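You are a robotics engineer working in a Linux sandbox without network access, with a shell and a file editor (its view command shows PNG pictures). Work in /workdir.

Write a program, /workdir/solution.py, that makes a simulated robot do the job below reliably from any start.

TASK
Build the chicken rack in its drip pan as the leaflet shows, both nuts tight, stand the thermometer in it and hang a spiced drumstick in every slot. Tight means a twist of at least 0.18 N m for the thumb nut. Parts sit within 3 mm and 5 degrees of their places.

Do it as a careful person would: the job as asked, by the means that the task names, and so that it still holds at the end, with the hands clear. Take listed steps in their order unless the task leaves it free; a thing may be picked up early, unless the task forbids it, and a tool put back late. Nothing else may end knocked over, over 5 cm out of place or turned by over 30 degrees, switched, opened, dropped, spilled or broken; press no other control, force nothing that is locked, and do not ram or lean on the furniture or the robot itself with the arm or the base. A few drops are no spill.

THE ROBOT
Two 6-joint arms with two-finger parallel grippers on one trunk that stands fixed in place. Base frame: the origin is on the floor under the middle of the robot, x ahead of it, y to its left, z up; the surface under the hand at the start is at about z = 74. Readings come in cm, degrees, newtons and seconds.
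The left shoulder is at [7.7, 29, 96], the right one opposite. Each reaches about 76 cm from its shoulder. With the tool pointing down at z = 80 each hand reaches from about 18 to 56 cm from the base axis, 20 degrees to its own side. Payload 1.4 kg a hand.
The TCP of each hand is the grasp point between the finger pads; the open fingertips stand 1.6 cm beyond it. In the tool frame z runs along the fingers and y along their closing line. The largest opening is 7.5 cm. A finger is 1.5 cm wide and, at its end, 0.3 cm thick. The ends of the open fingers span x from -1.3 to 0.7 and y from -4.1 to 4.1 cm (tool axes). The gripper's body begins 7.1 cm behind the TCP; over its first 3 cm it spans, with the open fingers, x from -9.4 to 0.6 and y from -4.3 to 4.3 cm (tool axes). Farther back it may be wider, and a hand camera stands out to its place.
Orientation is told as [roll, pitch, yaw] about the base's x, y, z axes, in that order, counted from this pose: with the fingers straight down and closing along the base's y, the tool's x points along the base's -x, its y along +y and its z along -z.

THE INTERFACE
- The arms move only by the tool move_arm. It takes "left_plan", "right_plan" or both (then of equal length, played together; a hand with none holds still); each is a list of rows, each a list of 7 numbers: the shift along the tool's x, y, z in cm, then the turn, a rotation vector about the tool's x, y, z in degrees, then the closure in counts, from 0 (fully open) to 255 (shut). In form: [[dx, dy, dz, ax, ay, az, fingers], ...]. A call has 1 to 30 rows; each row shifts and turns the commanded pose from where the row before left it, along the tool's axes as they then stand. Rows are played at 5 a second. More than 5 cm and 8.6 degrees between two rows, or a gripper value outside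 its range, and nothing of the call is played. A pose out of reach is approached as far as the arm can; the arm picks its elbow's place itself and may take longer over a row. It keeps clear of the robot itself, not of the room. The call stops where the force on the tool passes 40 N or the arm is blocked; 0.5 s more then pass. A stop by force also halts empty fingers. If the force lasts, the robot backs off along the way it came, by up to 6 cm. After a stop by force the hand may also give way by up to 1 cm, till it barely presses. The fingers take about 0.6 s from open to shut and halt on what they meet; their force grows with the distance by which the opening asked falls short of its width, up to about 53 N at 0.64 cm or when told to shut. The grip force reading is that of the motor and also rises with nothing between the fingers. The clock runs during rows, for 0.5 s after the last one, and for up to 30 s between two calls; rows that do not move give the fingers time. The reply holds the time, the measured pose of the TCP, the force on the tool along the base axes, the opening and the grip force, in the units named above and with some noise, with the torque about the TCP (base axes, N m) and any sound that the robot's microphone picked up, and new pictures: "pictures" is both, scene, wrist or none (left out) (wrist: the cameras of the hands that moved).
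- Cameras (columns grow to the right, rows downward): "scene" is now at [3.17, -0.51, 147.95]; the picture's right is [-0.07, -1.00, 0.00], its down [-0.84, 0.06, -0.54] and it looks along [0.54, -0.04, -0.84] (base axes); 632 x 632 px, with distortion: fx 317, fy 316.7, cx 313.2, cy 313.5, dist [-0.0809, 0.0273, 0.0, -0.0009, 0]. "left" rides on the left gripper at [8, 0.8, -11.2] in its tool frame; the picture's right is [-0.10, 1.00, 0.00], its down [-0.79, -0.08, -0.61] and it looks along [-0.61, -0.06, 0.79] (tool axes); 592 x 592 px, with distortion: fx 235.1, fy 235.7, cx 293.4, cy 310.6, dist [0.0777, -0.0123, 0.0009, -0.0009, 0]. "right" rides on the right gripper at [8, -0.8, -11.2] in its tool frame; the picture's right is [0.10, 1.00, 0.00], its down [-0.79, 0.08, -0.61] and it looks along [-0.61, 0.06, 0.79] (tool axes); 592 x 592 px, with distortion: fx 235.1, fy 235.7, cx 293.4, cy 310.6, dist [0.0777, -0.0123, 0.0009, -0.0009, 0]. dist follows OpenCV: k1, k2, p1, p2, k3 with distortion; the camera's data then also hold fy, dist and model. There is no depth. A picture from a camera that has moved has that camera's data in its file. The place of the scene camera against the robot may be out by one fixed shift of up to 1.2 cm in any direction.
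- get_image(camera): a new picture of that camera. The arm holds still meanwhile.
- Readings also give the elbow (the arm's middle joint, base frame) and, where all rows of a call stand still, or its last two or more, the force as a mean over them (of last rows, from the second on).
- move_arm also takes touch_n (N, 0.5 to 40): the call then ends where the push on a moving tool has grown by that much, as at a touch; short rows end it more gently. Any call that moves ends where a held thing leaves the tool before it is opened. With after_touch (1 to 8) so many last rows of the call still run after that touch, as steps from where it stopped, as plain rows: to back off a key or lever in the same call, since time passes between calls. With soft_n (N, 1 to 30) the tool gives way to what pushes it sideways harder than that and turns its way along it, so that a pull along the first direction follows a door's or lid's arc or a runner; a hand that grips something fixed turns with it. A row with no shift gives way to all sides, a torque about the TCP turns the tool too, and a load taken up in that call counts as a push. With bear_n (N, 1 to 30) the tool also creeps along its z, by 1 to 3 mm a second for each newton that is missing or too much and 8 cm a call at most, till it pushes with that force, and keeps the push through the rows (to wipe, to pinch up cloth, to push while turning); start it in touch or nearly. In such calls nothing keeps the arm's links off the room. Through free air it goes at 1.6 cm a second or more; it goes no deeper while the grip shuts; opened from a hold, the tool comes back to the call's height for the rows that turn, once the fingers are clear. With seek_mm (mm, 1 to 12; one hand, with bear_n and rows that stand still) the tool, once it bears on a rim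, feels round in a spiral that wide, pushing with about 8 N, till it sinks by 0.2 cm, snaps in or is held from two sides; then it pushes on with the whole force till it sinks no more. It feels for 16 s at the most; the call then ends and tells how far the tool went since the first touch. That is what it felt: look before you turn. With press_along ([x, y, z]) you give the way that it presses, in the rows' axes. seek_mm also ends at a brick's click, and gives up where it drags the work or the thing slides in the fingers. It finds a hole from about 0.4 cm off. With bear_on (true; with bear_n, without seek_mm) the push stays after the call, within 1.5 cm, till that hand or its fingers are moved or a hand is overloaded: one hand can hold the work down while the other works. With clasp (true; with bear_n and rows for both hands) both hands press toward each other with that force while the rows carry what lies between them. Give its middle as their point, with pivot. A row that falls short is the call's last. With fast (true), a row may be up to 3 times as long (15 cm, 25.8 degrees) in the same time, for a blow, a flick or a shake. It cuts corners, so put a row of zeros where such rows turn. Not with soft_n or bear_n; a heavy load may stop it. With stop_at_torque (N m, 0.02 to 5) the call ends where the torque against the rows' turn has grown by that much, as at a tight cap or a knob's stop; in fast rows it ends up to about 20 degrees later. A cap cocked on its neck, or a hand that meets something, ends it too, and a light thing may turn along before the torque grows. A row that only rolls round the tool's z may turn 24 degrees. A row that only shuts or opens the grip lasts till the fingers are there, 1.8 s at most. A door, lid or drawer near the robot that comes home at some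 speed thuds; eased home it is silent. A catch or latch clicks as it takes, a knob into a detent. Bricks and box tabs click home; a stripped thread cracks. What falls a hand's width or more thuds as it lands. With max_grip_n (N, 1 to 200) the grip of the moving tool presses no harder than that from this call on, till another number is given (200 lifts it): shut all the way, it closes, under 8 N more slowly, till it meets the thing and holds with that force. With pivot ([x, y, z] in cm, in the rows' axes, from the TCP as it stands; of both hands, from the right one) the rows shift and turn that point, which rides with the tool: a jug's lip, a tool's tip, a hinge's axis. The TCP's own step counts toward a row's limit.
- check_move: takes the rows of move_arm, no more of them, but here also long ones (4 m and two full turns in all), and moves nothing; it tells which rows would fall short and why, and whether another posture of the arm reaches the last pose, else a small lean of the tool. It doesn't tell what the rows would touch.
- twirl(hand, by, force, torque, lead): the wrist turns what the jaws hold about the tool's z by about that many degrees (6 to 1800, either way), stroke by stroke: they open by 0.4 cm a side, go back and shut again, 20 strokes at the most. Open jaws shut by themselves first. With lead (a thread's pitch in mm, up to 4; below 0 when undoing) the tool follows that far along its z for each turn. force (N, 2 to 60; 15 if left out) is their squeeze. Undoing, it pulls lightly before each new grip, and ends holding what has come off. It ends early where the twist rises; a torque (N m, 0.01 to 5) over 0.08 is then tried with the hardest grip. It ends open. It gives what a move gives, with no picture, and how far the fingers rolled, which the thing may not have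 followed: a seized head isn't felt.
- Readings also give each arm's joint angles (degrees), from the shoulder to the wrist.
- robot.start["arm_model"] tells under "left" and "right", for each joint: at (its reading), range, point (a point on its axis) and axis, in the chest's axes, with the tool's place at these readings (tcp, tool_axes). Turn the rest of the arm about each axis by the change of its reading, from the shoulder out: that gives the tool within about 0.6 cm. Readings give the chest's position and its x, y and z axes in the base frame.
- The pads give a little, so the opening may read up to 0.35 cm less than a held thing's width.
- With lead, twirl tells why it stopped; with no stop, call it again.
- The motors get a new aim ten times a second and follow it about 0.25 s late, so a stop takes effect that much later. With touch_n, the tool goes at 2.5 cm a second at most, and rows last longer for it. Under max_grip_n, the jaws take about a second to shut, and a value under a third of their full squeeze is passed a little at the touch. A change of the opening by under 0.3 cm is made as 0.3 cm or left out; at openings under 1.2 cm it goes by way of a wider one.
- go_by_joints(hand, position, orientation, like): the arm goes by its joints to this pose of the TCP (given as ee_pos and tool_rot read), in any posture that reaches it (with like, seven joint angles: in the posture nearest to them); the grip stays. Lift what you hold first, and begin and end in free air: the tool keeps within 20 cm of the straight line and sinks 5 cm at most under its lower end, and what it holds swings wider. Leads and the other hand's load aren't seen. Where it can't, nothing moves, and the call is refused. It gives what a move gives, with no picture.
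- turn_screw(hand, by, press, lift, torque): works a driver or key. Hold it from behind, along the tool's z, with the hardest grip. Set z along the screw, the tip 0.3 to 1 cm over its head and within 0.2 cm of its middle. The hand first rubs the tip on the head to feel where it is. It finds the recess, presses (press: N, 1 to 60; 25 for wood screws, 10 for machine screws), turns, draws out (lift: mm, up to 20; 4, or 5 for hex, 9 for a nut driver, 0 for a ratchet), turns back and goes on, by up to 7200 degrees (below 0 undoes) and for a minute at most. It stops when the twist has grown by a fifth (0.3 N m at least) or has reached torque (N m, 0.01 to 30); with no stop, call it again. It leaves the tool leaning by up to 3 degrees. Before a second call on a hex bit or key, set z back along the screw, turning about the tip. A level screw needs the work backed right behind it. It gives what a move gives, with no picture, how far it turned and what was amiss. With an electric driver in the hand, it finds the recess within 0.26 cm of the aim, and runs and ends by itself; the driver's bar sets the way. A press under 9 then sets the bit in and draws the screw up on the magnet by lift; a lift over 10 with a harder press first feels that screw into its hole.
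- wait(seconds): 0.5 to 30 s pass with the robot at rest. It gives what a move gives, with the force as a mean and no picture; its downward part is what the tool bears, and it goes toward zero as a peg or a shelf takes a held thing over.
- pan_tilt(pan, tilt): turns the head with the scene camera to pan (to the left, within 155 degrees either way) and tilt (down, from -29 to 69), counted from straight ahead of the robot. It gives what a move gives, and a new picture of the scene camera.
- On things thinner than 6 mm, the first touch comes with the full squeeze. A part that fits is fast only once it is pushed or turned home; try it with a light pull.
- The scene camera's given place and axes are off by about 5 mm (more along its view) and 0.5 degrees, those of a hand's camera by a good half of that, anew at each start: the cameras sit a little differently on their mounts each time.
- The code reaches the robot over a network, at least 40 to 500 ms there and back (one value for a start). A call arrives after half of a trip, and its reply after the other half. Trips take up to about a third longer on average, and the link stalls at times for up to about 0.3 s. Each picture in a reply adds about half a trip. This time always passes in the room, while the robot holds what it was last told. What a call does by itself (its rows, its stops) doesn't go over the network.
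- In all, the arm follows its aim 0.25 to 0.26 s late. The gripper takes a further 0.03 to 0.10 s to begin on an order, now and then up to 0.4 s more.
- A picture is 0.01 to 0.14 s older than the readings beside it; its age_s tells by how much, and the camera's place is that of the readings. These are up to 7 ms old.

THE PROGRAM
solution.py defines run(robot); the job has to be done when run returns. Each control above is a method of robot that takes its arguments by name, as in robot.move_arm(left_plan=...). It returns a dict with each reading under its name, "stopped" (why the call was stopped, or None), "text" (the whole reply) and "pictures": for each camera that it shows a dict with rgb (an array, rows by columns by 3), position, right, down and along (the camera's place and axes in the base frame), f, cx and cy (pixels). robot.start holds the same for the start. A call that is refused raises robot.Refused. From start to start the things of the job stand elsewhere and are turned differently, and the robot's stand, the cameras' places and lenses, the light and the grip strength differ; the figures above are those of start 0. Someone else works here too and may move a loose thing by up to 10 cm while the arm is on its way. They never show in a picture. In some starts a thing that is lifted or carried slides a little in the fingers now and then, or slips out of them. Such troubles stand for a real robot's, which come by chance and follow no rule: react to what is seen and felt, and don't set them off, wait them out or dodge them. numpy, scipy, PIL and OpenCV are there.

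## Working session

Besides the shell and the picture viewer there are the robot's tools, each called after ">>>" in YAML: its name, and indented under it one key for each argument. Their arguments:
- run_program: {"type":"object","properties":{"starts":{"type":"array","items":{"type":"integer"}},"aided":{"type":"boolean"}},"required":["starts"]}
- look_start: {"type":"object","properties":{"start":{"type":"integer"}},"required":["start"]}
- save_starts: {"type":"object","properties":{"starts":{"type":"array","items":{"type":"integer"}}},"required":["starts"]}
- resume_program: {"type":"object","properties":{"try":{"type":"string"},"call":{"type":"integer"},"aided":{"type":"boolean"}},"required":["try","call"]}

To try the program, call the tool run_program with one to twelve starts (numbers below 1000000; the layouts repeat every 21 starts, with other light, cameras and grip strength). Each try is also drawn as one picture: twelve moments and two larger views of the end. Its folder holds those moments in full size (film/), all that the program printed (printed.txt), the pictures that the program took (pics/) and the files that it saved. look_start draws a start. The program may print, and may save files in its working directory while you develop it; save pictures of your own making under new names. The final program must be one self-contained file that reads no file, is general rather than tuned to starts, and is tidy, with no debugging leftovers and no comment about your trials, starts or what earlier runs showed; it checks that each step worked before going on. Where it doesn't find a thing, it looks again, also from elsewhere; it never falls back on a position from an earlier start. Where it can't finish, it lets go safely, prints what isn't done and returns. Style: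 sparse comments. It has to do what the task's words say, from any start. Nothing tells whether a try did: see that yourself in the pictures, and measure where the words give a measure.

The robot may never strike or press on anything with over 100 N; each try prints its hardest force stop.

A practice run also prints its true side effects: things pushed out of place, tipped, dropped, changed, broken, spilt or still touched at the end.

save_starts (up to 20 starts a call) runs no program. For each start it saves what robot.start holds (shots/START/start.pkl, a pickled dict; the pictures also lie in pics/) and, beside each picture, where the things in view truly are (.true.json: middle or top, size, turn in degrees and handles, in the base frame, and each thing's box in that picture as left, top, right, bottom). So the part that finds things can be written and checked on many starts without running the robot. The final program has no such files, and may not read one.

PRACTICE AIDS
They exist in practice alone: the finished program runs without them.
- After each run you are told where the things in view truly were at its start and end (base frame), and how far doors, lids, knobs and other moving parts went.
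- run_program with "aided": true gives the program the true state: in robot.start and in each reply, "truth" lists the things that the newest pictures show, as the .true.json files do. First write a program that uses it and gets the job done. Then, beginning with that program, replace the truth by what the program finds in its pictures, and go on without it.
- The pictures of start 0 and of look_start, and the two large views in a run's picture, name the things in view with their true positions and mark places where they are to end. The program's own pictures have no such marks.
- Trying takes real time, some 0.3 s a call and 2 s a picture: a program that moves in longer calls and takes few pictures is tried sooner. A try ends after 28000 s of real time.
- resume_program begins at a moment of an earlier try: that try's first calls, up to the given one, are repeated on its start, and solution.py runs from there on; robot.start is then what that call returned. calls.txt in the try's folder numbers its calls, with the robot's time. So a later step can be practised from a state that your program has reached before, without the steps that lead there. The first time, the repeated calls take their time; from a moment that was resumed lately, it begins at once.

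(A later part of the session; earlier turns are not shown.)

```bash
cd /workdir; cat src/d_arm.py src/e_vision.py
```

```text
# ---------------------------------------------------------------- the arms

UPPER, FORE, WRIST, BEND = 26.4, 25.22, 7.4, 13.77
TCP = np.array([4.4, 0, 16.65])
LIMITS = np.array([(-110, 110), (-45, 110), (24, 149), (-85, 85), (10, 170), (-115, 115)], float)
OPEN = 7.5
TIP = 1.6


def shoulder(hand):
    return np.array([6, 30 * SIDE[hand], 96.0])


def chain(hand, q):
    """The tool's pose, and a point on each joint's axis with its direction, for one posture or many."""
    s, (q1, q2, q3, q4, q5, q6) = SIDE[hand], np.moveaxis(q, -1, 0)
    A = Rz(-s * q1)
    B = A @ Ry(q2 + q3 + q4 - 180)
    R = B @ Rx(s * (q5 - 90)) @ Rz(s * q6) @ DOWN
    p1 = shoulder(hand) + 0 * A[..., 0]
    p2 = p1 + 2 * A[..., 0]
    p3 = p2 + UPPER * (A @ Ry(q2))[..., 2]
    p4 = p3 + FORE * (A @ Ry(q2 + q3 - BEND))[..., 2]
    p5 = p4 - WRIST * B[..., 2]
    T = np.zeros(R.shape[:-2] + (4, 4))
    T[..., :3, :3], T[..., :3, 3], T[..., 3, 3] = R, p5 + R @ TCP, 1
    axes = [-s * A[..., 2], A[..., 1], A[..., 1], A[..., 1], s * B[..., 0], -s * R[..., 2]]
    return T, np.stack([p1, p2, p3, p4, p5, p5], -2), np.stack(axes, -2)


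def forward(hand, q):
    return chain(hand, q)[0]


def inverse(hand, T):
    """The joint angles for one pose or many; beyond reach the elbow comes out straight."""
    s = SIDE[hand]
    x, y, z = np.moveaxis(T[..., :3, 3] - T[..., :3, :3] @ TCP - shoulder(hand), -1, 0)
    swing = np.arctan2(y, x)
    M = Rz(-np.degrees(swing)) @ T[..., :3, :3] @ DOWN
    a = np.arctan2(M[..., 0, 2], M[..., 2, 2])
    r, z = np.hypot(x, y) - 2 + WRIST * np.sin(a), z + WRIST * np.cos(a)
    elbow = np.arccos(np.clip((r * r + z * z - UPPER ** 2 - FORE ** 2) / (2 * UPPER * FORE), -1, 1))
    lean = np.arctan2(r, z) - np.arctan2(FORE * np.sin(elbow), UPPER + FORE * np.cos(elbow))
    q = [-s * swing, lean, elbow, a - lean - elbow, -s * np.arcsin(np.clip(M[..., 1, 2], -1, 1)),
         s * np.arctan2(M[..., 1, 0], M[..., 1, 1])]
    return np.degrees(np.stack(q, -1)) + [0, 0, BEND, 180 - BEND, 90, 0]


def spare(q):
    return np.minimum(q - LIMITS[:, 0], LIMITS[:, 1] - q)


def jacobian(hand, q, point):
    """Shift of a point on the tool and turn of the tool, in base axes, for a degree of each joint."""
    _, points, axes = chain(hand, q)
    return np.r_[np.radians(np.cross(axes, point - points)).T, axes.T]


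def weight_torque(hand, q):
    """What the arm's own weight does to each joint, in N m."""
    T, points, axes = chain(hand, q)
    masses = [(1, 1.4, (points[1] + points[2]) / 2), (2, 0.9, (points[2] + points[3]) / 2), (3, 0.45, points[4]),
              (4, 0.4, points[4]), (5, 0.6, apply(T, [-4.3, 0, -9]))]
    torque = np.zeros(6)
    for last, mass, at in masses:
        arm = at - points[:last + 1]
        torque[:last + 1] += 0.0981 * mass * (arm[:, 0] * axes[:last + 1, 1] - arm[:, 1] * axes[:last + 1, 0])
    return torque


def force_torque(hand, q, force, point):
    """What a force on a point of the tool does to each joint."""
    return 0.573 * force @ jacobian(hand, q, apply(forward(hand, q), point))[:3]


@functools.lru_cache(maxsize=None)
def gripper_shape(width):
    s = Shape(0.25)
    for a in (1, -1):
        def at(x, y, z):
            return np.array([x, a * (y + width / 2), z])
        s.edge(at(0.567, 0.277, TIP), at(0.615, 0.736, -1.12), a * Y, X, DARK, FACE)
        s.edge(at(0.615, 0.736, -1.12), at(0.648, 2.32, -5), a * Y, X, DARK, FACE)
        s.edge(at(-0.6, -0.03, TIP), at(-5.23, 0.22, -3.72), -a * Y, X, DARK, FACE)
        s.edge(at(0.567, -0.03, TIP), at(0.567, 0.277, TIP), Z, X, DARK, FACE)
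        s.solid([at(x, y, TIP) for x in (-0.6, 0.57) for y in (0, 0.28)]
                + [at(x, y, -6) for x in (-7.4, 0.65) for y in (0.3, 2.8)])
        for x, y, z, r in [(0.35, 0.15, 1.35, 0.25), (-0.45, 0.15, 1.35, 0.25), (0.3, 0.25, 0.5, 0.3),
                           (-1.2, 0.25, 0.5, 0.3), (0.25, 0.35, -0.5, 0.35), (-2, 0.35, -0.5, 0.4),
                           (0.1, 0.6, -1.7, 0.5), (-3, 0.6, -1.8, 0.55), (-1.4, 0.6, -1.8, 0.55),
                           (-0.2, 1, -3.2, 0.8), (-4, 1, -3.3, 0.9), (-0.6, 1.5, -5.2, 1.3), (-3, 1.5, -5.2, 1.3),
                           (-5.6, 1.5, -5.2, 1.3), (-8, 1.4, -6.8, 1.4)]:
            s.beads(at(x, y, z), at(x, y, z), 1, r - 0.35 * (z > -2))
    half = max(4.3, width / 2 + 2.8)
    s.block(-9.4, 0.65, -half, half, -7.2, -5.4)
    s.block(-9.4, 0.4, -4.5, 4.5, -8.7, -7.1)
    s.solid([p + [-4.4, 0, z] for p in 3.1 * circle(10) for z in (-8.5, -20)])
    for x in (-1, -4.4, -7.8):
        s.beads((x, -3, -7.3), (x, 3, -7.3), 3, 1.7)
    s.beads((-4.4, 0, -11), (-4.4, 0, -17), 3, 3.3)
    s.beads((0, 0, -12.1), (6, 0, -12.1), 4, 1.1)
    s.beads((8.7, 0, -12.1), (8.7, 0, -12.1), 1, 2.2)
    return s


ARM_RADII = np.array([4, 4, 4, 4.5, 6.5, 7.5, 6.5, 5.5, 4.5, 4.3, 4, 3.5])


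def arm_balls(hand, points, axes):
    t = np.array([[0.2], [0.4], [0.6], [0.8], [1.0]])
    _, top, elbow, wrist, fork, _ = np.split(points, 6, -2)
    out = SIDE[hand] * axes[..., 4:5, :]
    return np.concatenate([top + t * (elbow - top), elbow + t * (wrist - elbow), fork + 5.5 * out,
                           (wrist + fork) / 2 + 3 * out], -2)


# ---------------------------------------------------------------- pictures

def camera_pose(picture):
    u, _, vt = np.linalg.svd(np.c_[picture['right'], picture['down'], picture['along']])
    return pose(picture['position'], u @ vt)


def ramp(v, low, high):
    return np.clip((v - low) / (high - low), 0, 1)


class View:
    def __init__(self, camera, picture):
        self.camera = camera
        self.told = camera_pose(picture)
        self.f = np.array([picture['f'], picture.get('fy', picture['f'])])
        self.centre = np.array([picture['cx'], picture['cy']])
        self.dist = np.asarray(picture.get('dist', np.zeros(5)), float)
        rgb = np.asarray(picture['rgb'], np.float32)
        self.size = np.array(rgb.shape[1::-1])
        few = rgb[::4, ::4].reshape(-1, 3)
        pale = few[few.min(1) >= np.percentile(few.min(1), 88)]
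        white = np.median(pale, axis=0) + 1
        self.rgb = cv2.GaussianBlur(rgb * (white.mean() / white) * min(200 / white.mean(), 1.8), (0, 0), 0.7)
        self.maps = {}
        self.readings = None

    def project(self, P):
        """From the camera's frame to pixels."""
        k1, k2, p1, p2 = self.dist[:4]
        z = np.maximum(P[..., 2], 0.5)
        x, y = np.clip(P[..., 0] / z, -1.6, 1.6), np.clip(P[..., 1] / z, -1.6, 1.6)
        r = x * x + y * y
        g = 1 + r * (k1 + r * k2) + 2 * (p1 * y + p2 * x)
        return np.stack([x * g + p2 * r, y * g + p1 * r], -1) * self.f + self.centre

    def slope(self, P):
        """Pixels, and how they follow each point's shift."""
        uv = self.project(P)
        return uv, np.stack([self.project(P + 1e-3 * e) - uv for e in (X, Y, Z)], -1) * 1e3

    def inside(self, P, margin=3):
        uv = self.project(P)
        return (P[..., 2] > 2) & (uv >= margin).all(-1) & (uv < self.size - 1 - margin).all(-1)

    def at(self, image, uv):
        ij = np.clip((uv + 0.5).astype(int), 0, self.size - 1)
        return image[ij[..., 1], ij[..., 0]]

    def colour(self, name):
        """How far each pixel has that colour, from 0 to 1."""
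        if name not in self.maps:
            r, g, b = np.log(self.rgb + 12).transpose(2, 0, 1)
            light = self.rgb.mean(2)
            warmth = r - b
            around = cv2.GaussianBlur(np.dstack([warmth, g, np.ones_like(g)])[::4, ::4]
                                      * ((warmth > 0.3) & (r - g < 0.42))[::4, ::4, None] + np.float32([6e-4, 4e-3, 1e-3]), (0, 0), 9)
            around = cv2.resize(around[..., :2] / around[..., 2:], tuple(self.size))
            plain = ramp(warmth / around[..., 0], 0.72, 0.35)
            self.maps.update(grey=plain * ramp(light, 35, 70), black=plain * ramp(light, 140, 70),
                             orange=ramp(r - g, 0.33, 0.45) * ramp(self.rgb[..., 0], 85, 130),
                             pine=(1 - plain) * ramp(g - around[..., 1], 0.05, 0.25) * ramp(r - g, 0.46, 0.38))
            self.maps['laden'] = np.maximum(ramp(self.rgb[..., 0], 90, 135), self.maps['orange'])
        return self.maps[name]

    def edge_field(self, blur):
        """Per pixel: the doubled direction of edges, and the ways in which light and redness grow."""
        if 'edges' not in self.maps:
            def soft(image, floor):
                g = np.dstack([cv2.Sobel(image, -1, 1, 0), cv2.Sobel(image, -1, 0, 1)]) / 8
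                size = np.hypot(g[..., 0], g[..., 1])
                return g / (cv2.dilate(size, np.ones((3, 3))) + floor)[..., None]
            logs = np.log(self.rgb + 20)
            light = soft(logs @ np.float32([0.2, 0.3, 0.5]), 0.06)
            red = soft(cv2.GaussianBlur(logs[..., 0] - logs[..., 1], (0, 0), 0.8), 0.04)
            x, y = light[..., 0], light[..., 1]
            self.maps['edges'] = np.dstack([x * x - y * y, 2 * x * y, light * np.hypot(x, y)[..., None], red])
        if blur not in self.maps:
            self.maps[blur] = cv2.GaussianBlur(self.maps['edges'], (0, 0), blur) * max(1.0, 0.9 * blur)
        return self.maps[blur]

    def find_edges(self, uv, normal, look, reach):
        """The likeliest edge along each outward normal: its offset in pixels, and how clear it is."""
        far = math.ceil(reach.max()) + 1.5
        s = np.arange(-far, far + 0.1, 0.5)
        line = uv[:, None] + s[:, None] * normal[:, None]
        along = (normal[:, ::-1] * [1.3, -1.3])[:, None]
        profile = sum(cv2.remap(self.rgb, (line + k * along).astype(np.float32), None, cv2.INTER_LINEAR,
                                borderMode=cv2.BORDER_REPLICATE) for k in (-1, 0, 1)) / 3
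        step = profile[:, 2:] - profile[:, :-2]
        logs = np.log(profile + 12)
        ratio = logs[:, 2:] - logs[:, :-2]
        size, level = np.linalg.norm(step, axis=2) / 1.73, profile[:, 1:-1].mean(2)
        lighter, look, s = step.sum(2) > 0, look[:, None], s[2:-2]
        suits = np.select([look == DARK, look == BRIGHT, look == ORANGE, look == METAL],
                          [lighter * (0.15 + 0.85 * ramp(level - 2 * size, 110, 50)), ~lighter,
                           ramp(ratio[..., 1] - ratio[..., 0], 0.005, 0.04),
                           0.25 + 0.75 * ramp(ratio[..., 0] - ratio[..., 2], -0.03, 0.03)], 1.0)
        clear = (suits * size / (level + 60))[:, 1:-1] / 0.03
        peak = (size[:, 1:-1] >= size[:, 2:]) & (size[:, 1:-1] > size[:, :-2]) & (abs(s) <= reach[:, None])
        score = peak * clear ** 2 / (1 + clear) ** 1.5 * np.exp(-(s / reach[:, None]) ** 2)
        i, rows = score.argmax(1), np.arange(len(uv))
        a, b, c = size[rows, i], size[rows, i + 1], size[rows, i + 2]
        offset = s[i] + 0.25 * np.clip((a - c) / (a - 2 * b + c - 1e-6), -1, 1)
        return offset, peak[rows, i] * ramp(clear[rows, i], 0.25, 1.2)


def field_weights(normal, look):
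    """What to multiply the edge field with, for edges of that look and outward normal."""
    x, y = normal.T
    light = np.select([look == DARK, look == BRIGHT, look == METAL], [0.7, -0.7, -0.3])[:, None]
    red = -1.0 * (look == ORANGE)[:, None]
    return np.c_[np.c_[x * x - y * y, 2 * x * y] * (1 - abs(light) - abs(red)), normal * light, normal * red]
```

```bash
cd /workdir; cat src/f_world.py
```

```text
# ---------------------------------------------------------------- what is known of the room

PLAY_SD = np.array([0.06, 0.06, 0.07, 0.12, 0.12, 0.1])
SLACK = np.array([0.15, 0.08, 0.06, 0.07, 0.1, 0.08])
ARM_ERRORS = {
    'offset': (0, [1.0, 1.0, 1.0, 1.8, 1.8, 1.8]),
    'play': (0, PLAY_SD),
    'slack': (SLACK, 0.7 * SLACK),
    'sag': ([0, 0.04, 0.05, 0.5, 0.5, 0], [0, 0.04, 0.05, 0.3, 0.3, 0]),
    'base': (0, [0.5, 0.5, 0.4, 0.6, 0.6, 0.1]),
    'mount': (0, [0.2, 0.2, 0.35, 0.25, 0.25, 0.25]),
}
HEAD_SD = np.array([0.6, 0.6, 0.9, 0.5, 0.5, 0.5])
SURE = 0.75
PAD = (0, 0, 0.8)
ROUND = ('nut', 'thermometer', 'drumstick')
MASS = {'upright': 0.15, 'brace': 0.1, 'rail': 0.4, 'drumstick': 0.08, 'thermometer': 0.03, 'nut': 0.01}
BALANCE = {'upright': 4.5, 'drumstick': -1.9, 'thermometer': 3.3}


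def twist(x):
    return pose(x[:3], turn(x[3:]))


def twist_of(T):
    return np.r_[T[:3, 3], turn_of(T)]


def adjoint(T):
    A = np.zeros((6, 6))
    A[:3, :3] = A[3:, 3:] = T[:3, :3]
    A[:3, 3:] = np.radians(np.cross(T[:3, 3], T[:3, :3].T).T)
    return A


def lying(shift, spin):
    return np.array([shift, shift, 0.02, 0.05, 0.05, spin])


class Thing:
    def __init__(self, kind, slot):
        self.kind, self.shape, self.slot = kind, SHAPES[kind], slot
        self.local = np.eye(4)
        self.parent = None
        self.known = False
        self.done = False


class Match:
    """The edge points of one thing in one picture."""

    def __init__(self, thing, shape, points, relative, J):
        self.thing, self.shape, self.points, self.relative, self.J = thing, shape, points, relative, J
        self.share = self.firm = 0.0

    def linearise(self, view, x):
        M = self.relative @ twist(x)
        P = apply(M, self.points[:, :3])
        self.uv, D = view.slope(P)
        D = D @ M[:3, :3]
        piece = np.einsum('nij,nj->ni', D, self.points[:, 3:6])
        normal = unit(piece[:, ::-1] * [1, -1])
        outward = np.einsum('nij,nj->ni', D, self.points[:, 6:9])
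        self.normal = normal * np.where((normal * outward).sum(1) < 0, -1, 1)[:, None]
        self.length = np.minimum(np.linalg.norm(piece, axis=1) / 4, 1)
        self.flow = np.concatenate([D, np.radians(np.cross(self.points[:, None, :3], D))], 2)
        self.A = np.einsum('ni,nij->nj', self.normal, self.flow)
        self.noise = np.hypot(0.6, self.shape.rough * view.f[0] / P[:, 2])

    def spread(self, cov):
        return np.sqrt(np.maximum(np.einsum('ni,ij,nj->n', self.A, cov, self.A), 0))

    def measure(self, view, reach):
        """Normal equations for the pose; a common outward bias of the edges is left free."""
        reach = np.maximum(reach, 2.5 * self.noise)
        offset, clear = view.find_edges(self.uv, self.normal, self.points[:, 9], reach)
        scale = np.maximum(self.noise, reach / 3)
        weight = self.length * clear / (1 + (offset / scale / 1.5) ** 2) ** 2 / (1.3 * scale) ** 2
        self.good = (abs(offset) < 1.8 * self.noise) & (clear > 0.2)
        ways = self.length[:, None] * (self.normal @ circle(16)[:8, :2].T) ** 2
        self.share = self.length @ self.good / self.length.sum()
        self.firm = min(self.share, 0.1 + ((self.good @ ways + 0.7) / (ways.sum(0) + 0.7)).min())
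        A = np.c_[self.A, 0.7 * self.noise]
        H, g = A.T @ (weight[:, None] * A), A.T @ (weight * offset)
        k = H[:6, 6] / (H[6, 6] + 1)
        return H[:6, :6] - np.outer(k, H[6, :6]), g[:6] - k * g[6]


class World:
    """One Kalman filter over the errors of the arms and cameras and the poses of all things."""

    def __init__(self, start):
        self.size = 0
        self.rng = np.random.default_rng(0)
        self.slots = {(h, part): self.reserve() for h in HANDS for part in ARM_ERRORS}
        self.slots['head'] = self.reserve()
        counts = {'upright': 2, 'nut': 2, 'board': 2, 'drumstick': 2 * len(SLOTS)}
        self.things = [Thing(kind, self.reserve()) for kind in SHAPES for _ in range(counts.get(kind, 1))]
        self.x = np.zeros(self.size)
        sd = np.zeros(self.size)
        sd[self.slots['head']] = HEAD_SD
        self.q, self.told, self.width, self.mount = {}, {}, {}, {}
        self.side = {h: np.zeros(6) for h in HANDS}
        for h in HANDS:
            for part, prior in ARM_ERRORS.items():
                self.x[self.slots[h, part]], sd[self.slots[h, part]] = prior
        self.P = np.diag(sd ** 2)
        self.read(start)
        self.head = camera_pose(start['pictures']['scene'])
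        for h in HANDS:
            self.mount[h] = inv(self.told[h]) @ camera_pose(start['pictures'][h])

    def reserve(self):
        self.size += 6
        return slice(self.size - 6, self.size)

    def all(self, kind):
        return [t for t in self.things if t.kind == kind]

    def one(self, kind):
        return self.all(kind)[0]

    def held(self, hand):
        return next((t for t in self.things if t.known and t.parent == hand), None)

    def read(self, reply):
        for h in HANDS:
            roll, pitch, yaw = reply[h + '_tool_rot']
            T = pose(reply[h + '_ee_pos'], Rz(yaw) @ Ry(pitch) @ Rx(roll) @ DOWN)
            self.note(h, T, np.delete(np.array(reply[h + '_joint angles'], float), 2), 0.3)
            self.width[h] = float(reply[h + '_width'])

    def note(self, hand, T, q, weight):
        """Takes in the tool's pose as read, with joint angles that count by the given weight."""
        F, trust = forward(hand, q), np.array([4, 4, 4, 1, 1, 1])
        J = jacobian(hand, q, F[:3, 3]) * trust[:, None]
        q = q + np.linalg.solve(J.T @ J + weight * np.eye(6), J.T @ (gap(F, T) * trust))
        if hand in self.q:
            moved = np.maximum(abs(q - self.q[hand]) - 0.06, 0)
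            self.shake(hand, moved / 3 + moved.max() / 15)
            self.side[hand] = np.clip(self.side[hand] + (q - self.q[hand]) / (SLACK + 0.05), -1, 1)
        self.q[hand], self.told[hand] = q, T

    def shake(self, hand, amount):
        keep, i = np.exp(-amount * np.ones(6)), self.slots[hand, 'play']
        self.x[i] *= keep
        self.P[i] *= keep[:, None]
        self.P[:, i] *= keep
        self.P[i, i] += np.diag((1 - keep ** 2) * PLAY_SD ** 2)

    def torque(self, hand, q):
        load = self.held(hand)
        return weight_torque(hand, q) + (MASS[load.kind] * self.burden(hand, q) if load else 0)

    def burden(self, hand, q):
        """The joints' torques for each kilogram of what the hand holds."""
        load = self.held(hand)
        return force_torque(hand, q, -9.81 * Z, apply(load.local, BALANCE.get(load.kind, 0) * Z)) if load else np.zeros(6)

    def error(self, hand, part):
        return self.x[self.slots[hand, part]]

    def joint_error(self, hand, q, side=None):
        return (self.error(hand, 'offset') + self.error(hand, 'play') + self.error(hand, 'sag') * self.torque(hand, q)
                - self.error(hand, 'slack') * (self.side[hand] if side is None else side))

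    def base(self, hand):
        return pose(shoulder(hand)) @ twist(self.error(hand, 'base')) @ pose(-shoulder(hand))

    def joints(self, hand):
        return self.q[hand] + self.joint_error(hand, self.q[hand])

    def frame(self, what):
        """The pose of a thing, a hand or the room, and how it hangs on the state."""
        if isinstance(what, Thing):
            return self.attached(self.frame(what.parent), what.local, what.slot)
        J = np.zeros((6, self.size))
        if what is None:
            return np.eye(4), J
        q = self.joints(what)
        T = forward(what, q)
        own = np.kron(np.eye(2), T[:3, :3].T) @ jacobian(what, q, T[:3, 3])
        J[:, self.slots[what, 'offset']] = J[:, self.slots[what, 'play']] = own
        J[:, self.slots[what, 'sag']] = own * self.torque(what, q)
        J[:, self.slots[what, 'slack']] = -own * self.side[what]
        J[:, self.slots[what, 'base']] = adjoint(inv(T) @ pose(shoulder(what)))
        return self.base(what) @ T, J

    @staticmethod
    def attached(frame, local, slot):
        J = adjoint(inv(local)) @ frame[1]
        J[:, slot] += np.eye(6)
        return frame[0] @ local, J

    def camera(self, name):
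        if name == 'scene':
            i = self.slots['head']
            return self.attached(self.frame(None), self.head @ twist(self.x[i]), i)
        i = self.slots[name, 'mount']
        return self.attached(self.frame(name), self.mount[name] @ twist(self.x[i]), i)

    def pose(self, what):
        if isinstance(what, Thing):
            return self.pose(what.parent) @ what.local
        return np.eye(4) if what is None else self.base(what) @ forward(what, self.joints(what))

    def relative(self, thing, to):
        (T, J), (B, K) = self.frame(thing), self.frame(to)
        return inv(B) @ T, J - adjoint(inv(T) @ B) @ K

    def doubt(self, thing, to, point=(0, 0, 0)):
        """Standard deviations, in base axes, of where a point of the thing is against another frame."""
        J = self.pose(thing)[:3, :3] @ (adjoint(inv(pose(point))) @ self.relative(thing, to)[1])[:3]
        return np.sqrt(np.diag(J @ self.P @ J.T))

    def put(self, thing, T, sd, parent=None):
        thing.local, thing.parent, thing.known = inv(self.pose(parent)) @ T, parent, True
        self.P[thing.slot] = 0
        self.P[:, thing.slot] = 0
        self.loosen(thing, sd)

    def loosen(self, thing, sd, axes=np.eye(3), about=None):
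        """Adds doubt along and about the given axes, which stand at the thing's origin or at a given point."""
        T = self.pose(thing)
        A = adjoint(inv(T) @ pose(T[:3, 3] if about is None else about, axes)) * np.asarray(sd, float)
        self.P[thing.slot, thing.slot] += A @ A.T

    def hand_over(self, thing, parent):
        local, J = self.relative(thing, parent)
        self.P[thing.slot] = J @ self.P
        self.P[:, thing.slot] = self.P @ J.T
        thing.local, thing.parent = local, parent

    def assume(self, thing, miss, sd):
        """Takes it as measured that miss(the thing's pose in its parent) is zero."""
        r = np.asarray(miss(thing.local), float)
        J = np.zeros((len(r), self.size))
        J[:, thing.slot] = np.array([miss(thing.local @ twist(1e-3 * e)) - r for e in np.eye(6)]).T * 1e3
        K = self.P @ J.T @ np.linalg.inv(J @ self.P @ J.T + np.diag(np.square(sd)))
        self.correct(-K @ r, K @ J @ self.P)

    def correct(self, change, gained):
        self.P -= (gained + gained.T) / 2
        self.x += change
        for t in self.things:
            t.local = t.local @ twist(change[t.slot])

    def state(self):
        return self.x.copy(), self.P.copy(), [t.local for t in self.things]

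    def restore(self, state):
        self.x[:], self.P[:] = state[:2]
        for t, local in zip(self.things, state[2]):
            t.local = local

    def unsettle(self, thing, size, jump=0.0):
        """Allows for a slide of about that size in the fingers or on the ground, from a random start."""
        T, sd = pose(self.pose(thing)[:3, 3]), lying(1, min(40 / thing.shape.extent, 12)) * [1, 1, 0, 0, 0, 1]
        if thing.parent in HANDS:
            T, sd = self.pose(thing.parent) @ pose(PAD), np.array([1, 0.15, 1, 2, 12, 2])
            sd[3:] *= 2.5 if thing.kind in ROUND else 1
        elif thing.parent:
            sd = np.array([1, 1, 1, 4, 4, 4])
        own = inv(self.pose(thing)) @ T
        thing.local = thing.local @ twist(twist_of(own @ twist(self.rng.normal(size=6) * sd * jump) @ inv(own)))
        self.loosen(thing, sd * size, T[:3, :3], T[:3, 3])

    def match(self, views, skip=(), search=True):
        """Fits the things to the pictures; gives the share of edges found for each one that is in sight."""
        sums = collections.defaultdict(lambda: np.zeros(2))
        for view in views:
            for m in self.see(view, skip, search):
                sums[m.thing] += math.sqrt(m.length.sum()) * np.array([m.firm, 1])
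        return {thing: found / size for thing, (found, size) in sums.items() if size > 2.5}

    def follow(self, views, things, tries=(0.1, 0.1, 0.2, 0.2, 0.3, 0.3, 0.5, 0.5, 0.8, 0.8)):
        """Like match, but the given things may have slid, and are sought nearby if they fit badly."""
        for thing in things:
            self.unsettle(thing, 0.02)
        before, seen = self.state(), self.match(views)
        doubtful = [t for t in things if seen.get(t, 1) < SURE]
        if doubtful:
            self.restore(before)
            self.match(views, doubtful)
        for thing in doubtful:
            before, others = self.state(), [t for t in self.things if t is not thing]
            best = self.match(views, others).get(thing, 0) + 0.06, self.state()
            for k, size in enumerate(tries):
                if best[0] < SURE + 0.04:
                    self.restore(before)
                    self.unsettle(thing, size, size * (k % 2))
                    self.match(views[::-1 if k % 2 else 1], others)
                    state = self.state()
                    best = max(best, (self.match(views, others, False).get(thing, 0) - 0.05 * size, state), key=lambda b: b[0])
            self.restore(best[1])
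            seen[thing] = best[0]
        return seen

    def then(self, view):
        """The same room, with the arms as they stood for that picture."""
        past = copy.copy(self)
        past.q, past.side, past.width, past.head = view.readings
        return past

    def view(self, camera, picture):
        view = View(camera, picture)
        if camera == 'scene':
            self.head = view.told
        else:
            self.note(camera, view.told @ inv(self.mount[camera]), self.q[camera], 0.1)
        view.readings = dict(self.q), dict(self.side), dict(self.width), self.head
        return view

    def hidden(self, camera, eye, P, but=None):
        out = STAND.hides(eye, P)
        for t in self.things:
            if t.known and t is not but:
                B = inv(self.pose(t))
                out |= t.shape.hides(apply(B, eye), apply(B, P))
        for h in HANDS:
            T, (_, points, axes) = self.pose(h), chain(h, self.joints(h))
            grow = 0.1 if h == camera else 0.4
            out |= gripper_shape(round(self.width[h], 1)).hides(apply(inv(T), eye), apply(inv(T), P), grow)
            if h != camera:
                balls, D = arm_balls(h, points, axes) - eye, P - eye
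                t = np.clip(balls @ D.T / (D * D).sum(1), 0, 1)
                out |= (np.linalg.norm(t[..., None] * D - balls[:, None], axis=2) < ARM_RADII[:, None]).any(0)
        return out

    def matches(self, view, skip):
        C, K = self.camera(view.camera)
        found = []
        for t in self.things:
            if t.known and t not in skip and (t.kind != 'table' or view.camera == 'scene'):
                T, J = self.frame(t)
                M = inv(C) @ T
                E = t.shape.outline(inv(M)[:3, 3])
                E = E[view.inside(apply(M, E[:, :3]))]
                ends = view.project(apply(M, E[:, :3] + E[:, 3:6])) - view.project(apply(M, E[:, :3]))
                share = np.clip(np.linalg.norm(ends, axis=1) / 2.5, 1e-3, 1)
                E[:, 3:6] /= share[:, None]
                E = E[np.diff(np.floor(np.cumsum(share)), prepend=0) > 0]
                found.append(Match(t, t.shape, E, M, J - adjoint(inv(M)) @ K))
        if not found:
            return []
        hidden = self.hidden(view.camera, C[:3, 3], np.vstack([apply(C @ m.relative, m.points[:, :3]) for m in found]))
        for m, mask in zip(found, np.split(hidden, np.cumsum([len(m.points) for m in found]))):
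            m.points = m.points[~mask]
        return [m for m in found if len(m.points) >= 8]

    def see_fingers(self, view):
        """Learns from the open fingers in the picture how a hand's camera sits on its mount."""
        hand, i = view.camera, self.slots[view.camera, 'mount']
        mount, shape = self.mount[hand] @ twist(self.x[i]), gripper_shape(OPEN)
        J = np.zeros((6, self.size))
        J[:, i] = -adjoint(mount)
        match = Match(None, shape, np.c_[shape.edges[:, :9], shape.edges[:, 12]], inv(mount), J)
        self.fit(view, [match], 0.6)
        return match.firm

    def see(self, view, skip=(), search=True):
        matches = self.matches(view, skip)
        if matches:
            self.fit(view, matches, 0.4, search)
        return matches

    def fit(self, view, matches, enough, search=True):
        J = np.vstack([m.J for m in matches])
        jitter = []
        for m in matches:
            P = m.points[:, :3]
            shift = 0.3 * m.shape.rough + 0.15 * norm(apply(m.relative, P.mean(0))) / view.f[0]
            A = adjoint(pose(P.mean(0))) * np.repeat([shift, math.degrees(shift / (norm(P.std(0)) + 0.5))], 3)
            jitter.append(A @ A.T)
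        S = J @ self.P @ J.T + block_diag(*jitter)
        blocks = [slice(6 * k, 6 * k + 6) for k in range(len(matches))]
        x, eye = np.zeros(len(S)), np.eye(len(S))

        def solve(x, reach, use):
            H, g = np.zeros_like(S), np.zeros(len(S))
            for m, i in zip(matches, blocks):
                m.linearise(view, x[i])
                own, pull = m.measure(view, np.full(len(m.points), reach))
                if use(m):
                    H[i, i], g[i] = own, pull + own @ x[i]
            cov = np.linalg.solve(eye + S @ H, S)
            return cov @ g, cov, H

        # First the errors that shift the whole picture, then those of single things.
        x = self.search(view, matches, blocks, x, S) if search else x
        own = {m: self.P[m.thing.slot, m.thing.slot] if m.thing else S for m in matches}
        steady = [m for m in matches if not search or np.mean(m.spread(own[m])) < 3] or matches
        for reach in (6, 4, 3):
            x, cov, _ = solve(x, reach, lambda m: m in steady and (reach > 3 or m.share > 0.25))
        for m, i in zip(matches, blocks):
            if m not in steady:
                x = self.search(view, [m], [i], x, cov)
        for reach in (4, 3, 2.2):
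            x, _, _ = solve(x, reach, lambda m: True)
        for reach in (2, 1.8):
            x, _, H = solve(x, reach, lambda m: m.firm > enough)
        if sum(m.length.sum() * (m.share - enough) for m in matches) > 0:
            G = self.P @ J.T
            self.correct(G @ np.linalg.solve(S, x), G @ np.linalg.solve(eye + H @ S, H) @ G.T)
        else:
            for m in matches:
                m.firm = min(m.firm, enough)

    def search(self, view, matches, blocks, start, cov):
        """A random search, narrowing round by round, for the likely errors that lay the edges on the picture's."""
        values, vectors = np.linalg.eigh((cov + cov.T) / 2)
        root = vectors * np.sqrt(np.maximum(values, 0))
        for m, i in zip(matches, blocks):
            m.linearise(view, start[i])
        flow = np.vstack([m.flow @ root[i] for m, i in zip(matches, blocks)])
        pick = self.rng.permutation(len(flow))[:350]
        uv, normal, length, look = (np.concatenate(v)[pick] for v in zip(
            *[(m.uv, m.normal, m.length, m.points[:, 9]) for m in matches]))
        _, sizes, ways = np.linalg.svd(np.einsum('ni,nij->nj', normal, flow[pick]), full_matrices=False)
        sizes = sizes[:8] / math.sqrt(len(pick))
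        sizes = sizes[sizes > 0.6]
        if not len(sizes):
            return start
        ways = ways[:len(sizes)]
        flow = (flow[pick] @ ways.T).reshape(-1, len(sizes))
        weights = (field_weights(normal, look) * (length / length.sum())[:, None]).astype(np.float32).ravel()
        best = np.zeros((1, len(sizes)))
        for blur, step in ((5, 99), (5, 6), (2.5, 4), (2.5, 2), (1.2, 1.5), (1.2, 0.7)):
            blur = min(blur, 5 if sizes[0] > 5 else 2.5 if sizes[0] > 2 else 1.2)
            steps = self.rng.normal(size=(400, len(sizes))) * np.minimum(1.2, step / sizes / math.sqrt(len(sizes)))
            tries = np.r_[best, best[self.rng.integers(len(best), size=400)] + steps]
            seen = view.at(view.edge_field(blur), uv + (tries @ flow.T).reshape(len(tries), -1, 2))
            score = seen.reshape(len(tries), -1) @ weights - 0.004 * (tries ** 2).sum(1)
            best = tries[np.argsort(-score)[:12]]
        return start + root @ ways.T @ best[0]
```

```bash
cd /workdir; cat src/g_find.py src/h_motion.py
```

```text
# ---------------------------------------------------------------- finding things

# For each kind: its colour, the turn after which it looks the same, and the ways in which it can lie.
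KINDS = {
    'table': (None, 0, [pose()]),
    'leaflet': ('grey', 60, [pose()]),
    'board': ('laden', 180, [pose()]),
    'drumstick': ('orange', 360, [pose(1.9 * Z, Rx(96))]),
    'pan': ('grey', 180, [pose()]),
    'rail': ('grey', 180, [pose()]),
    'brace': ('grey', 180, [pose(0.6 * Z)]),
    'upright': ('grey', 180, [pose(), pose(1.4 * Z, Ry(91.3)), pose(1.4 * Z, Ry(-91.3))]),
    'block': ('pine', 90, [pose()]),
    'thermometer': ('grey', 360, [pose(1.8 * Z, Rx(90)), pose(1.1 * Z, Rx(77)), pose(4.15 * Z, Rx(180))]),
    'nut': ('black', 0, [pose(), pose(1.8 * Z, Rx(180))]),
}
ALIKE = {'grey': ('grey', 'laden', 'orange', 'black'), 'black': ('black', 'grey'), 'orange': ('orange',),
         'laden': ('laden',), 'pine': ('laden', 'orange', 'grey')}


class Template:
    """Points on, just inside and just outside the outline of a shape in one picture."""

    def __init__(self, shape, T, view, C, count):
        self.view, self.to_camera, self.origin = view, inv(C), T[:3, 3]
        eye = apply(inv(T), C[:3, 3])
        E = shape.outline(eye)
        total = np.cumsum(np.linalg.norm(E[:, 3:6], axis=1))
        E = E[np.searchsorted(total, (np.arange(count) + 0.5) / count * total[-1])]
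        P = E[:, :3]
        across = unit(np.cross(E[:, 3:6], eye - P))
        across *= np.where((across * E[:, 6:9]).sum(1) < 0, -1, 1)[:, None]
        middles = (P + np.roll(P, count // 3, 0))[::2] / 2
        probes = np.r_[P + 0.6 * across, P - 1.0 * across, P - 0.5 * across, middles]
        on = np.split(shape.hides(eye, 3 * probes - 2 * eye), [count, 2 * count, 3 * count])
        inner = P - np.select(on[1:3], [0.5, 0.3], 0.16)[:, None] * across
        self.inner, self.outer = apply(T, np.r_[inner[~on[0]], middles[on[3]]]), apply(T, probes[:count][~on[0]])
        seen = ~shape.hides(eye, P)
        self.edges = apply(T, P[seen])
        uv, along, outward = (view.project(apply(inv(C) @ T, P + d)) for d in (0, E[:, 3:6], 0.1 * across))
        normal = unit((along - uv)[:, ::-1] * [1, -1])
        self.weights = field_weights(normal * np.sign((normal * (outward - uv)).sum(1))[:, None], E[:, 9])[seen]

    def trim(self, world, thing):
        """Drops the points that are out of sight; gives the share that is left."""
        P = np.r_[self.inner, self.outer, self.edges]
        seen = self.view.inside(apply(self.to_camera, P))
        seen &= ~world.hidden(self.view.camera, inv(self.to_camera)[:3, 3], np.maximum(P, [-999, -999, TABLE + 0.7]), thing)
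        a, b, c = np.split(seen, [len(self.inner), len(P) - len(self.edges)])
        self.inner, self.outer, self.edges, self.weights = self.inner[a], self.outer[b], self.edges[c], self.weights[c]
        return min(a.mean(), b.mean(), c.mean())

    def read(self, image, points, moves):
        """The picture's values at the points, for each move (x, y, turn) of the shape."""
        c, s = np.cos(np.radians(moves[:, 2:])), np.sin(np.radians(moves[:, 2:]))
        x, y, z = (points - self.origin).T
        P = np.stack([c * x - s * y + moves[:, :1], s * x + c * y + moves[:, 1:2], z + 0 * c], -1)
        return self.view.at(image, self.view.project(apply(self.to_camera, P + self.origin).astype(np.float32)))

    def contrast(self, image, moves):
        return self.read(image, self.inner, moves).mean(1) - self.read(image, self.outer, moves).mean(1)

    def sharpness(self, blur, moves):
        return (self.read(self.view.edge_field(blur), self.edges, moves) * self.weights).sum(2).mean(1)


def ground(world, P):
    """The height of the table, a board or the pan's floor under each point."""
    height = np.full(len(P), TABLE)
    for t in world.all('board') + world.all('pan'):
        if t.known:
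            over = t.shape.distance(apply(inv(world.pose(t)), P) * [1, 1, 0] + 0.15 * Z) < 0
            height[over] = TABLE + (BOARD if t.kind == 'board' else FLOOR)
    return height


def spots(world, centre, radius, step, inset=0.0):
    line, table = np.arange(-radius, radius + 0.1, step), world.one('table')
    P = np.stack(np.meshgrid(line, line, [0]), -1).reshape(-1, 3)
    P = P[np.linalg.norm(P, axis=1) <= radius] + [*centre[:2], TABLE]
    return P[(abs(apply(inv(table.local), P)) < table.shape.high * [0, 0, 1] + [35 - inset, 52 - inset, 0]).all(1)] if table.known else P


class Finder:
    """Searches one picture for a thing that lies on the table."""

    def __init__(self, world, view, thing):
        self.world, self.view, self.thing = world.then(view), view, thing
        self.camera = self.world.camera(view.camera)[0]
        self.colour, self.period, self.rests = KINDS[thing.kind]
        self.step, self.turn = 1.0 if thing.shape.extent > 17 else 0.6, min(20, 90 / thing.shape.extent)
        self.image = self.unexplained() if self.colour else None

    def unexplained(self):
        """The map of the thing's colour, toned down where the robot or another thing accounts for it."""
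        world, view = self.world, self.view
        mask = np.zeros(view.rgb.shape[:2], np.uint8)
        bodies = [(t.shape.solids[self.colour == 'black' and t.kind == 'pan':], world.pose(t)) for t in world.things
                  if t.known and t is not self.thing and (t.kind == 'leaflet' or KINDS[t.kind][0] in ALIKE[self.colour])]
        bodies += [(gripper_shape(round(world.width[h], 1)).solids, world.pose(h)) for h in HANDS]
        for solids, T in bodies + [(STAND.solids, pose())]:
            for *_, corners in solids:
                t = np.linspace(0, 1, 9 if np.ptp(corners) > 20 else 1)[:, None, None, None]
                P = apply(inv(self.camera) @ T, (corners + t * (corners[:8, None] - corners)).reshape(-1, 3))
                P = P[P[:, 2] > 0.5 * abs(P[:, :2]).max(1)]
                if len(P):
                    hull = cv2.convexHull(view.project(P).round().astype(np.int32))
                    cv2.fillConvexPoly(mask, hull, 1)
                    cv2.polylines(mask, [hull], True, 1, 2)
        return np.where(mask, 0.2 * view.colour(self.colour), view.colour(self.colour))

    def guesses(self, grid, fallen, by_edges):
        """Rough poses with their scores."""
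        grid, found = grid[self.view.inside(apply(inv(self.camera), grid), -20)], []
        for rest in self.rests[:None if fallen else 1] if len(grid) else ():
            for yaw in np.arange(-self.period / 2, self.period / 2 + 0.1, self.turn):
                T = pose(grid.mean(0), Rz(yaw)) @ rest
                template = Template(self.thing.shape, T, self.view, self.camera, 48)
                moves = grid - grid.mean(0)
                if by_edges:
                    scores = template.sharpness(2.5, moves)
                else:
                    moves = moves[template.read(self.image, template.inner[-2:], moves).max(1) > 0.15]
                    moves = moves[template.read(self.image, template.inner[::7], moves).mean(1) > 0.3]
                    scores = template.contrast(self.image, moves) + template.sharpness(2.5, moves)
                for _ in range(12 if len(moves) else 0):
                    best = scores.argmax()
                    found.append((scores[best], shifted(T, moves[best])))
                    scores[np.linalg.norm(moves - moves[best], axis=1) < 2] = -1
        return found


def distinct(found, count):
    picked = []
    for score, T in sorted(found, key=lambda f: -f[0]):
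        if score > 0 and len(picked) < count and all(norm(gap(T, U) * np.repeat([1, 0.05], 3)) > 2 for _, U in picked):
            picked.append((score, T))
    return picked


def find(world, views, thing, centre, radius, fallen=False, count=8):
    """The likeliest poses of a thing, judged in all the pictures together, with their scores, best first."""
    finders = [Finder(world, view, thing) for view in views]
    first, found = finders[0], []
    grid = spots(world, centre, radius, first.step)
    modes = [True] if first.image is None else [False, True] if fallen and radius < 16 else [False]
    guesses = [g for f in finders for by_edges in modes for g in distinct(f.guesses(grid, fallen, by_edges), count)]
    for _, T in distinct(guesses, 3 * count):
        T = shifted(T, (ground(world, T[None, :3, 3])[0] - TABLE) * Z * (thing.kind in MASS))
        judges = []
        for f in finders:
            template = Template(thing.shape, T, f.view, f.camera, 110)
            pixels = f.view.f[0] / norm(f.camera[:3, 3] - T[:3, 3])
            weight = template.trim(f.world, thing) ** 2 * min(1, pixels * thing.shape.extent / 20)
            judges += [(f, template, weight, pixels)] * bool(weight > 0.03)
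        best, scores = np.zeros(3), np.zeros(1)
        for scale in (0.8, 0.5, 0.25, 0.1) if judges else ():
            moves = best + world.rng.normal(size=(50, 3)) * [first.step, first.step, 0.7 * min(first.turn, first.period)] * scale
            moves[0], scores = best, 0
            for f, template, weight, pixels in judges:
                sharpness = template.sharpness(2.5 if scale * pixels > 2 else 1.2, moves)
                scores += weight * (1.4 * sharpness + 0.6 * (sharpness if f.image is None else template.contrast(f.image, moves)))
            best = moves[scores.argmax()]
        found.append((scores.max() / (sum(j[2] for j in judges) + 0.2),
                      pose(T[:3, 3] + [best[0], best[1], 0], Rz(best[2]) @ T[:3, :3])))
    return distinct(found, 3 * count)


# ---------------------------------------------------------------- moving

# By how many degrees a joint trails its aim: friction, its growth with the load, sag, and ripples of both.
DRAG = np.array([[0.4, 0.5, 0.45, 0.5, 0.62, 0.53], [0, 0.14, 0.13, 0.06, 0.19, 0], [0, -0.03, -0.03, -0.01, -0.09, 0],
                 [0] * 6, [0] * 6])
DRAG_SD = np.outer([0.1, 0.03, 0.02, 0.12, 0.14], [0.8, 1, 1.3, 1.2, 1, 1])
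RUN_UP = 0.7
STIFFNESS = np.radians([80, 80, 80, 10, 10, 10])
LEVER = np.radians([45, 45, 35, 24, 18, 10])
MARGIN = 3.0


class Trouble(Exception):
    """A step did not work and has to be tried afresh."""


def eased(n):
    return 0.5 - 0.5 * np.cos(np.linspace(0, math.pi, n + 1)[1:])


class Arm:
    """Moves one arm between true poses, allowing for its errors and for the friction of its soft joints."""

    def __init__(self, robot, world, hand):
        self.robot, self.world, self.hand = robot, world, hand
        self.other = HANDS[hand == 'left']
        self.aim = world.told[hand]
        self.closure = 0
        self.drag, self.drag_doubt = np.r_[DRAG.ravel(), 0], np.diag(np.r_[DRAG_SD.ravel(), 0] ** 2)
        self.reply = robot.start

    @property
    def q(self):
        return self.world.joints(self.hand)

    @property
    def tool(self):
        return self.world.pose(self.hand)

    @property
    def load(self):
        return self.world.held(self.hand)

    @property
    def width(self):
        return self.world.width[self.hand]

    @property
    def force(self):
        return np.array(self.reply[self.hand + '_force'])

    def solve(self, T):
        return inverse(self.hand, inv(self.world.base(self.hand)) @ T)

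    def balls(self, hand, postures, own):
        T, points, axes = chain(hand, np.asarray(postures))
        centres = np.concatenate([arm_balls(hand, points, axes),
                                  own[:, :3] @ T[:, :3, :3].transpose(0, 2, 1) + T[:, None, :3, 3]], 1)
        return apply(self.world.base(hand), centres.reshape(-1, 3)), np.tile(np.r_[ARM_RADII, own[:, 3]], len(T))

    def clearance(self, postures, width=None, skip=(), load=None, alone=False, enough=MARGIN + 1):
        """The least room about the arm and its load at each posture."""
        own = gripper_shape(round(self.width if width is None else width, 1)).balls
        if load:
            own = np.r_[own, np.c_[apply(load.local, load.shape.balls[:, :3]), load.shape.balls[:, 3]]]
        P, r = self.balls(self.hand, postures, own)
        room = STAND.distance(P, r + enough)
        room.reshape(len(postures), -1)[:, :3] = ARM_RADII[:3] + enough
        for t in self.world.things:
            if t.known and t not in skip and t.parent != self.hand:
                room = t.shape.distance(apply(inv(self.world.pose(t)), P), room)
        if not alone:
            Q, s = self.balls(self.other, [self.world.joints(self.other)], gripper_shape(OPEN).balls[::2])
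            room = np.minimum(room, (cdist(P, Q) - s - 1.5).min(1))
        return (room - r).reshape(len(postures), -1).min(1)

    def route(self, goal):
        """Postures that lead to the goal by straight moves of the joints, clear of everything."""
        ends, rng = np.array([self.q, goal]), self.world.rng
        room = self.clearance(ends, load=self.load)

        def free(a, b):
            Q = np.linspace(a, b, 2 + int(norm((b - a) * LEVER) / 1.5))
            away = np.linalg.norm((Q[:, None] - ends) * LEVER, axis=2)
            need = (np.minimum(0.7 * room, room - 0.1) + 0.12 * away).min(1)
            return (self.clearance(Q, load=self.load) >= np.minimum(need, MARGIN)).all()

        def nearest(tree, q):
            return min(tree, key=lambda branch: norm((branch[-1] - q) * LEVER))

        if free(*ends):
            return [goal]
        trees = [[[ends[0]]], [[goal]]]
        for i in range(900):
            mine, other = trees[i % 2], trees[1 - i % 2]
            aim = ends[0] + rng.random() * (goal - ends[0]) + rng.normal([0, -15, -5, 0, 0, 0], min(8 + i / 4, 35))
            branch = nearest(mine, aim)
            step = np.clip(aim, *LIMITS.T) - branch[-1]
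            q = branch[-1] + step * min(1, rng.choice([5, 12, 30]) / (norm(step * LEVER) + 1e-6))
            if free(branch[-1], q):
                mine.append(branch + [q])
                rest = nearest(other, q)
                if free(q, rest[-1]):
                    path, short = (mine[-1] + rest[::-1])[::-1 if i % 2 else 1], []
                    while len(path) > 1:
                        path = path[next(k for k in range(len(path) - 1, 0, -1) if k == 1 or free(path[0], path[k])):]
                        short.append(path[0])
                    return short
        raise Trouble('no free way for the %s arm' % self.hand)

    def call(self, control, **arguments):
        try:
            self.reply = getattr(self.robot, control)(**arguments)
        except self.robot.Refused as refusal:
            raise Trouble(str(refusal)) from None
        self.world.read(self.reply)
        cut_short = self.reply['stopped'] or ('out of reach' in self.reply['text'] and 'out of reach')
        if cut_short or control not in ('move_arm', 'wait'):
            self.aim = self.world.told[self.hand]
        return cut_short

    def play(self, aims, rest=0, **options):
        rows = []
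        for T in aims:
            step = twist_of(inv(self.aim) @ T)
            n = max(1, math.ceil(max(norm(step[:3]) / 4.9, norm(step[3:]) / 8.5) / (3 if options.get('fast') else 1)))
            rows += [np.r_[turn(-step[3:] * k / n) @ step[:3], step[3:]] / n for k in range(n)]
            self.aim = T
        rows = [[*map(float, row), self.closure] for row in rows + [np.zeros(6)] * rest]
        for k in range(0, len(rows), 30):
            stopped = self.call('move_arm', **{self.hand + '_plan': rows[k:k + 30]}, **options)
            if stopped:
                raise Trouble('the %s arm stopped: %s' % (self.hand, stopped))

    def lead(self, q, side):
        """How the lead of the aim over each joint, as it slides to that side, depends on the drag."""
        burden = self.world.burden(self.hand, q) / STIFFNESS
        own = weight_torque(self.hand, q) / STIFFNESS
        terms = side, side * abs(own + self.drag[-1] * burden), own, side, np.ones(6)
        return np.c_[np.hstack([np.diag(term) for term in terms]), -burden]

    def expect(self, mass):
        self.drag_doubt[-1] = self.drag_doubt[:, -1] = 0
        self.drag[-1], self.drag_doubt[-1, -1] = mass, (0.4 * mass) ** 2

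    def learn(self, moved, run):
        """Updates the drag after a free move; run is how far each joint went since it last turned round."""
        keep = np.r_[np.ones(18), np.tile(np.exp(-abs(moved) / 8 - abs(moved).max() / 30 - 0.1 * (run != 0)), 2), 1]
        self.drag *= keep
        P = self.drag_doubt * np.outer(keep, keep) + np.diag((1 - keep ** 2) * np.r_[DRAG_SD.ravel(), 0] ** 2)
        slid = (abs(run) > 0.9 * RUN_UP) & (self.q[2] > 30)
        H = self.lead(self.world.q[self.hand], np.sign(run))[slid]
        trail = (inverse(self.hand, self.aim) - inverse(self.hand, self.world.told[self.hand]))[slid]
        K = P @ H.T @ np.linalg.inv(H @ P @ H.T + 0.1 ** 2 * np.eye(len(H)))
        self.drag += K @ np.clip(trail - H @ self.drag, -0.9, 0.9)
        self.drag_doubt = P - K @ H @ P

    def follow(self, path, rest=1, push=None, point=(0, 0, 0), **options):
        """Leads the joints through true postures, one for each row; a push, even of nought, means that it may touch."""
        world, hand = self.world, self.hand
        start, before, slack = world.q[hand], self.q, world.side[hand]
        frame = world.told[hand] @ inv(forward(hand, start))
        side, run, aims = np.zeros(6), np.zeros(6), []
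        for true, force in zip(path, np.zeros((len(path), 3)) + (0 if push is None else push)):
            step, before = true - before, true
            run = np.where(run * step < 0, 0, run) + step
            side, slack = np.clip(side + step / 0.08, -1, 1), np.clip(slack + step / 0.05, -1, 1)
            q = true - world.joint_error(hand, true, slack)
            aim = q + self.lead(q, side) @ self.drag + force_torque(hand, q, force, point) / STIFFNESS
            aims.append(frame @ forward(hand, np.clip(aim, LIMITS[:, 0] - 2.5, LIMITS[:, 1] + 2.5)))
        self.play(aims, rest, **options)
        self.learn(world.q[hand] - start, run * (push is None))

    def travel(self, goal):
        start = self.q
        for q in self.route(goal):
            rows = max(abs(q - start).max() / 4.5, norm((q - start) * LEVER) / 2.8)
            stops = np.linspace(start, q, 2 + int(rows / 22))
            for a, b in zip(stops, stops[1:]):
                self.follow([a + t * (b - a) for t in eased(3 + int(rows / (len(stops) - 1)))], 0)
            start = q

    def glide(self, goal, pace=0.7, push=None, point=(0, 0, 0)):
        """A slow straight move of the tool."""
        A, B = self.tool @ pose(point), goal @ pose(point)
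        way = gap(A, B)
        steps = eased(3 + int(max(norm(way[:3]), norm(way[3:]) / 6) / pace))
        path = self.solve(np.array([between(A, B, t) @ inv(pose(point)) for t in steps]))
        if spare(path).min() < -5:
            raise Trouble('that is beyond the reach of the %s arm' % self.hand)
        self.follow(path, 1, push, point)

    def rates(self, point):
        return jacobian(self.hand, self.q, apply(forward(self.hand, self.q), point))

    def settle(self, goal, point, within, along=Z, tries=5):
        """Corrects by as few joints as will do, until a point of the tool lies on the given line through its goal."""
        scale = np.eye(6)
        scale[:2, 2] = -along[:2] / along[2]
        scale /= np.array(within)[:, None]
        first = abs(scale @ gap(self.tool, goal, point)).max()
        for k in range(tries):
            miss, J = scale @ gap(self.tool, goal, point), scale @ self.rates(point)
            if abs(miss).max() < 1 + 0.1 * k:
                break
            steps = [np.linalg.solve(J.T @ J + np.diag(reluctance), J.T @ miss)
                     for reluctance in itertools.product((0.1, 1e9), repeat=6)]
            scatter = 0.1 * np.linalg.norm(J, axis=0) * [1, 1.6, 2, 1.2, 1, 1] + 0.15
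            self.nudge(min(steps, key=lambda s: norm(np.r_[miss - J @ s, scatter[abs(s) > 1e-3], 0.2 * s])))
        return first

    def nudge(self, step):
        """A joint sticks in a short step, so it takes a run-up from the side from which it came last."""
        goal = self.q + step * min(1, 4 / (abs(step).max() + 1e-9))
        short = (abs(step) > 1e-3) & (abs(step) < RUN_UP)
        start = np.where(short, goal - np.copysign(RUN_UP + 0.5 * abs(step), self.world.side[self.hand]), self.q)
        self.follow([start] * (2 if short.any() else 0) + [start + t * (goal - start) for t in eased(3)])

    def dip(self, depth, point):
        """Lowers a point of the tool by the shoulder alone, so that no other joint slips."""
        step = -depth / self.rates(point)[2, 1] * np.eye(6)[1]
        self.follow([self.q + t * step for t in eased(4)], 1, 0 * Z)

    def stir(self, goal, point, size, force):
        """Bears down lightly on a point of the tool and leads it round a growing spiral."""
        give = 0.573 * (self.rates(point)[2] ** 2 / STIFFNESS).sum()
        t = np.linspace(0.1, 1, 27)
        u = t[:, None] * (Rz(1080 * t + self.world.rng.uniform(0, 360)) @ X)
        u = np.r_[u, [0.3 * u[-1], 0 * Z]]
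        push = force * np.cross(Z, u) * np.sign(size) - min(0.8 + 0.3 / give, 6) * Z
        self.follow(self.solve(np.array([shifted(goal, v * size) for v in u])), 1, push, point)

    def press(self, force, point=PAD):
        """Holds the posture and gives that force; with none, nothing springs when the fingers open."""
        self.follow([self.q], 0, force, point)

    def jaws(self, width, force=200):
        self.closure = int(np.clip(round(255 * (1 - width / OPEN)), 0, 255))
        self.play([], 1, max_grip_n=force)
```

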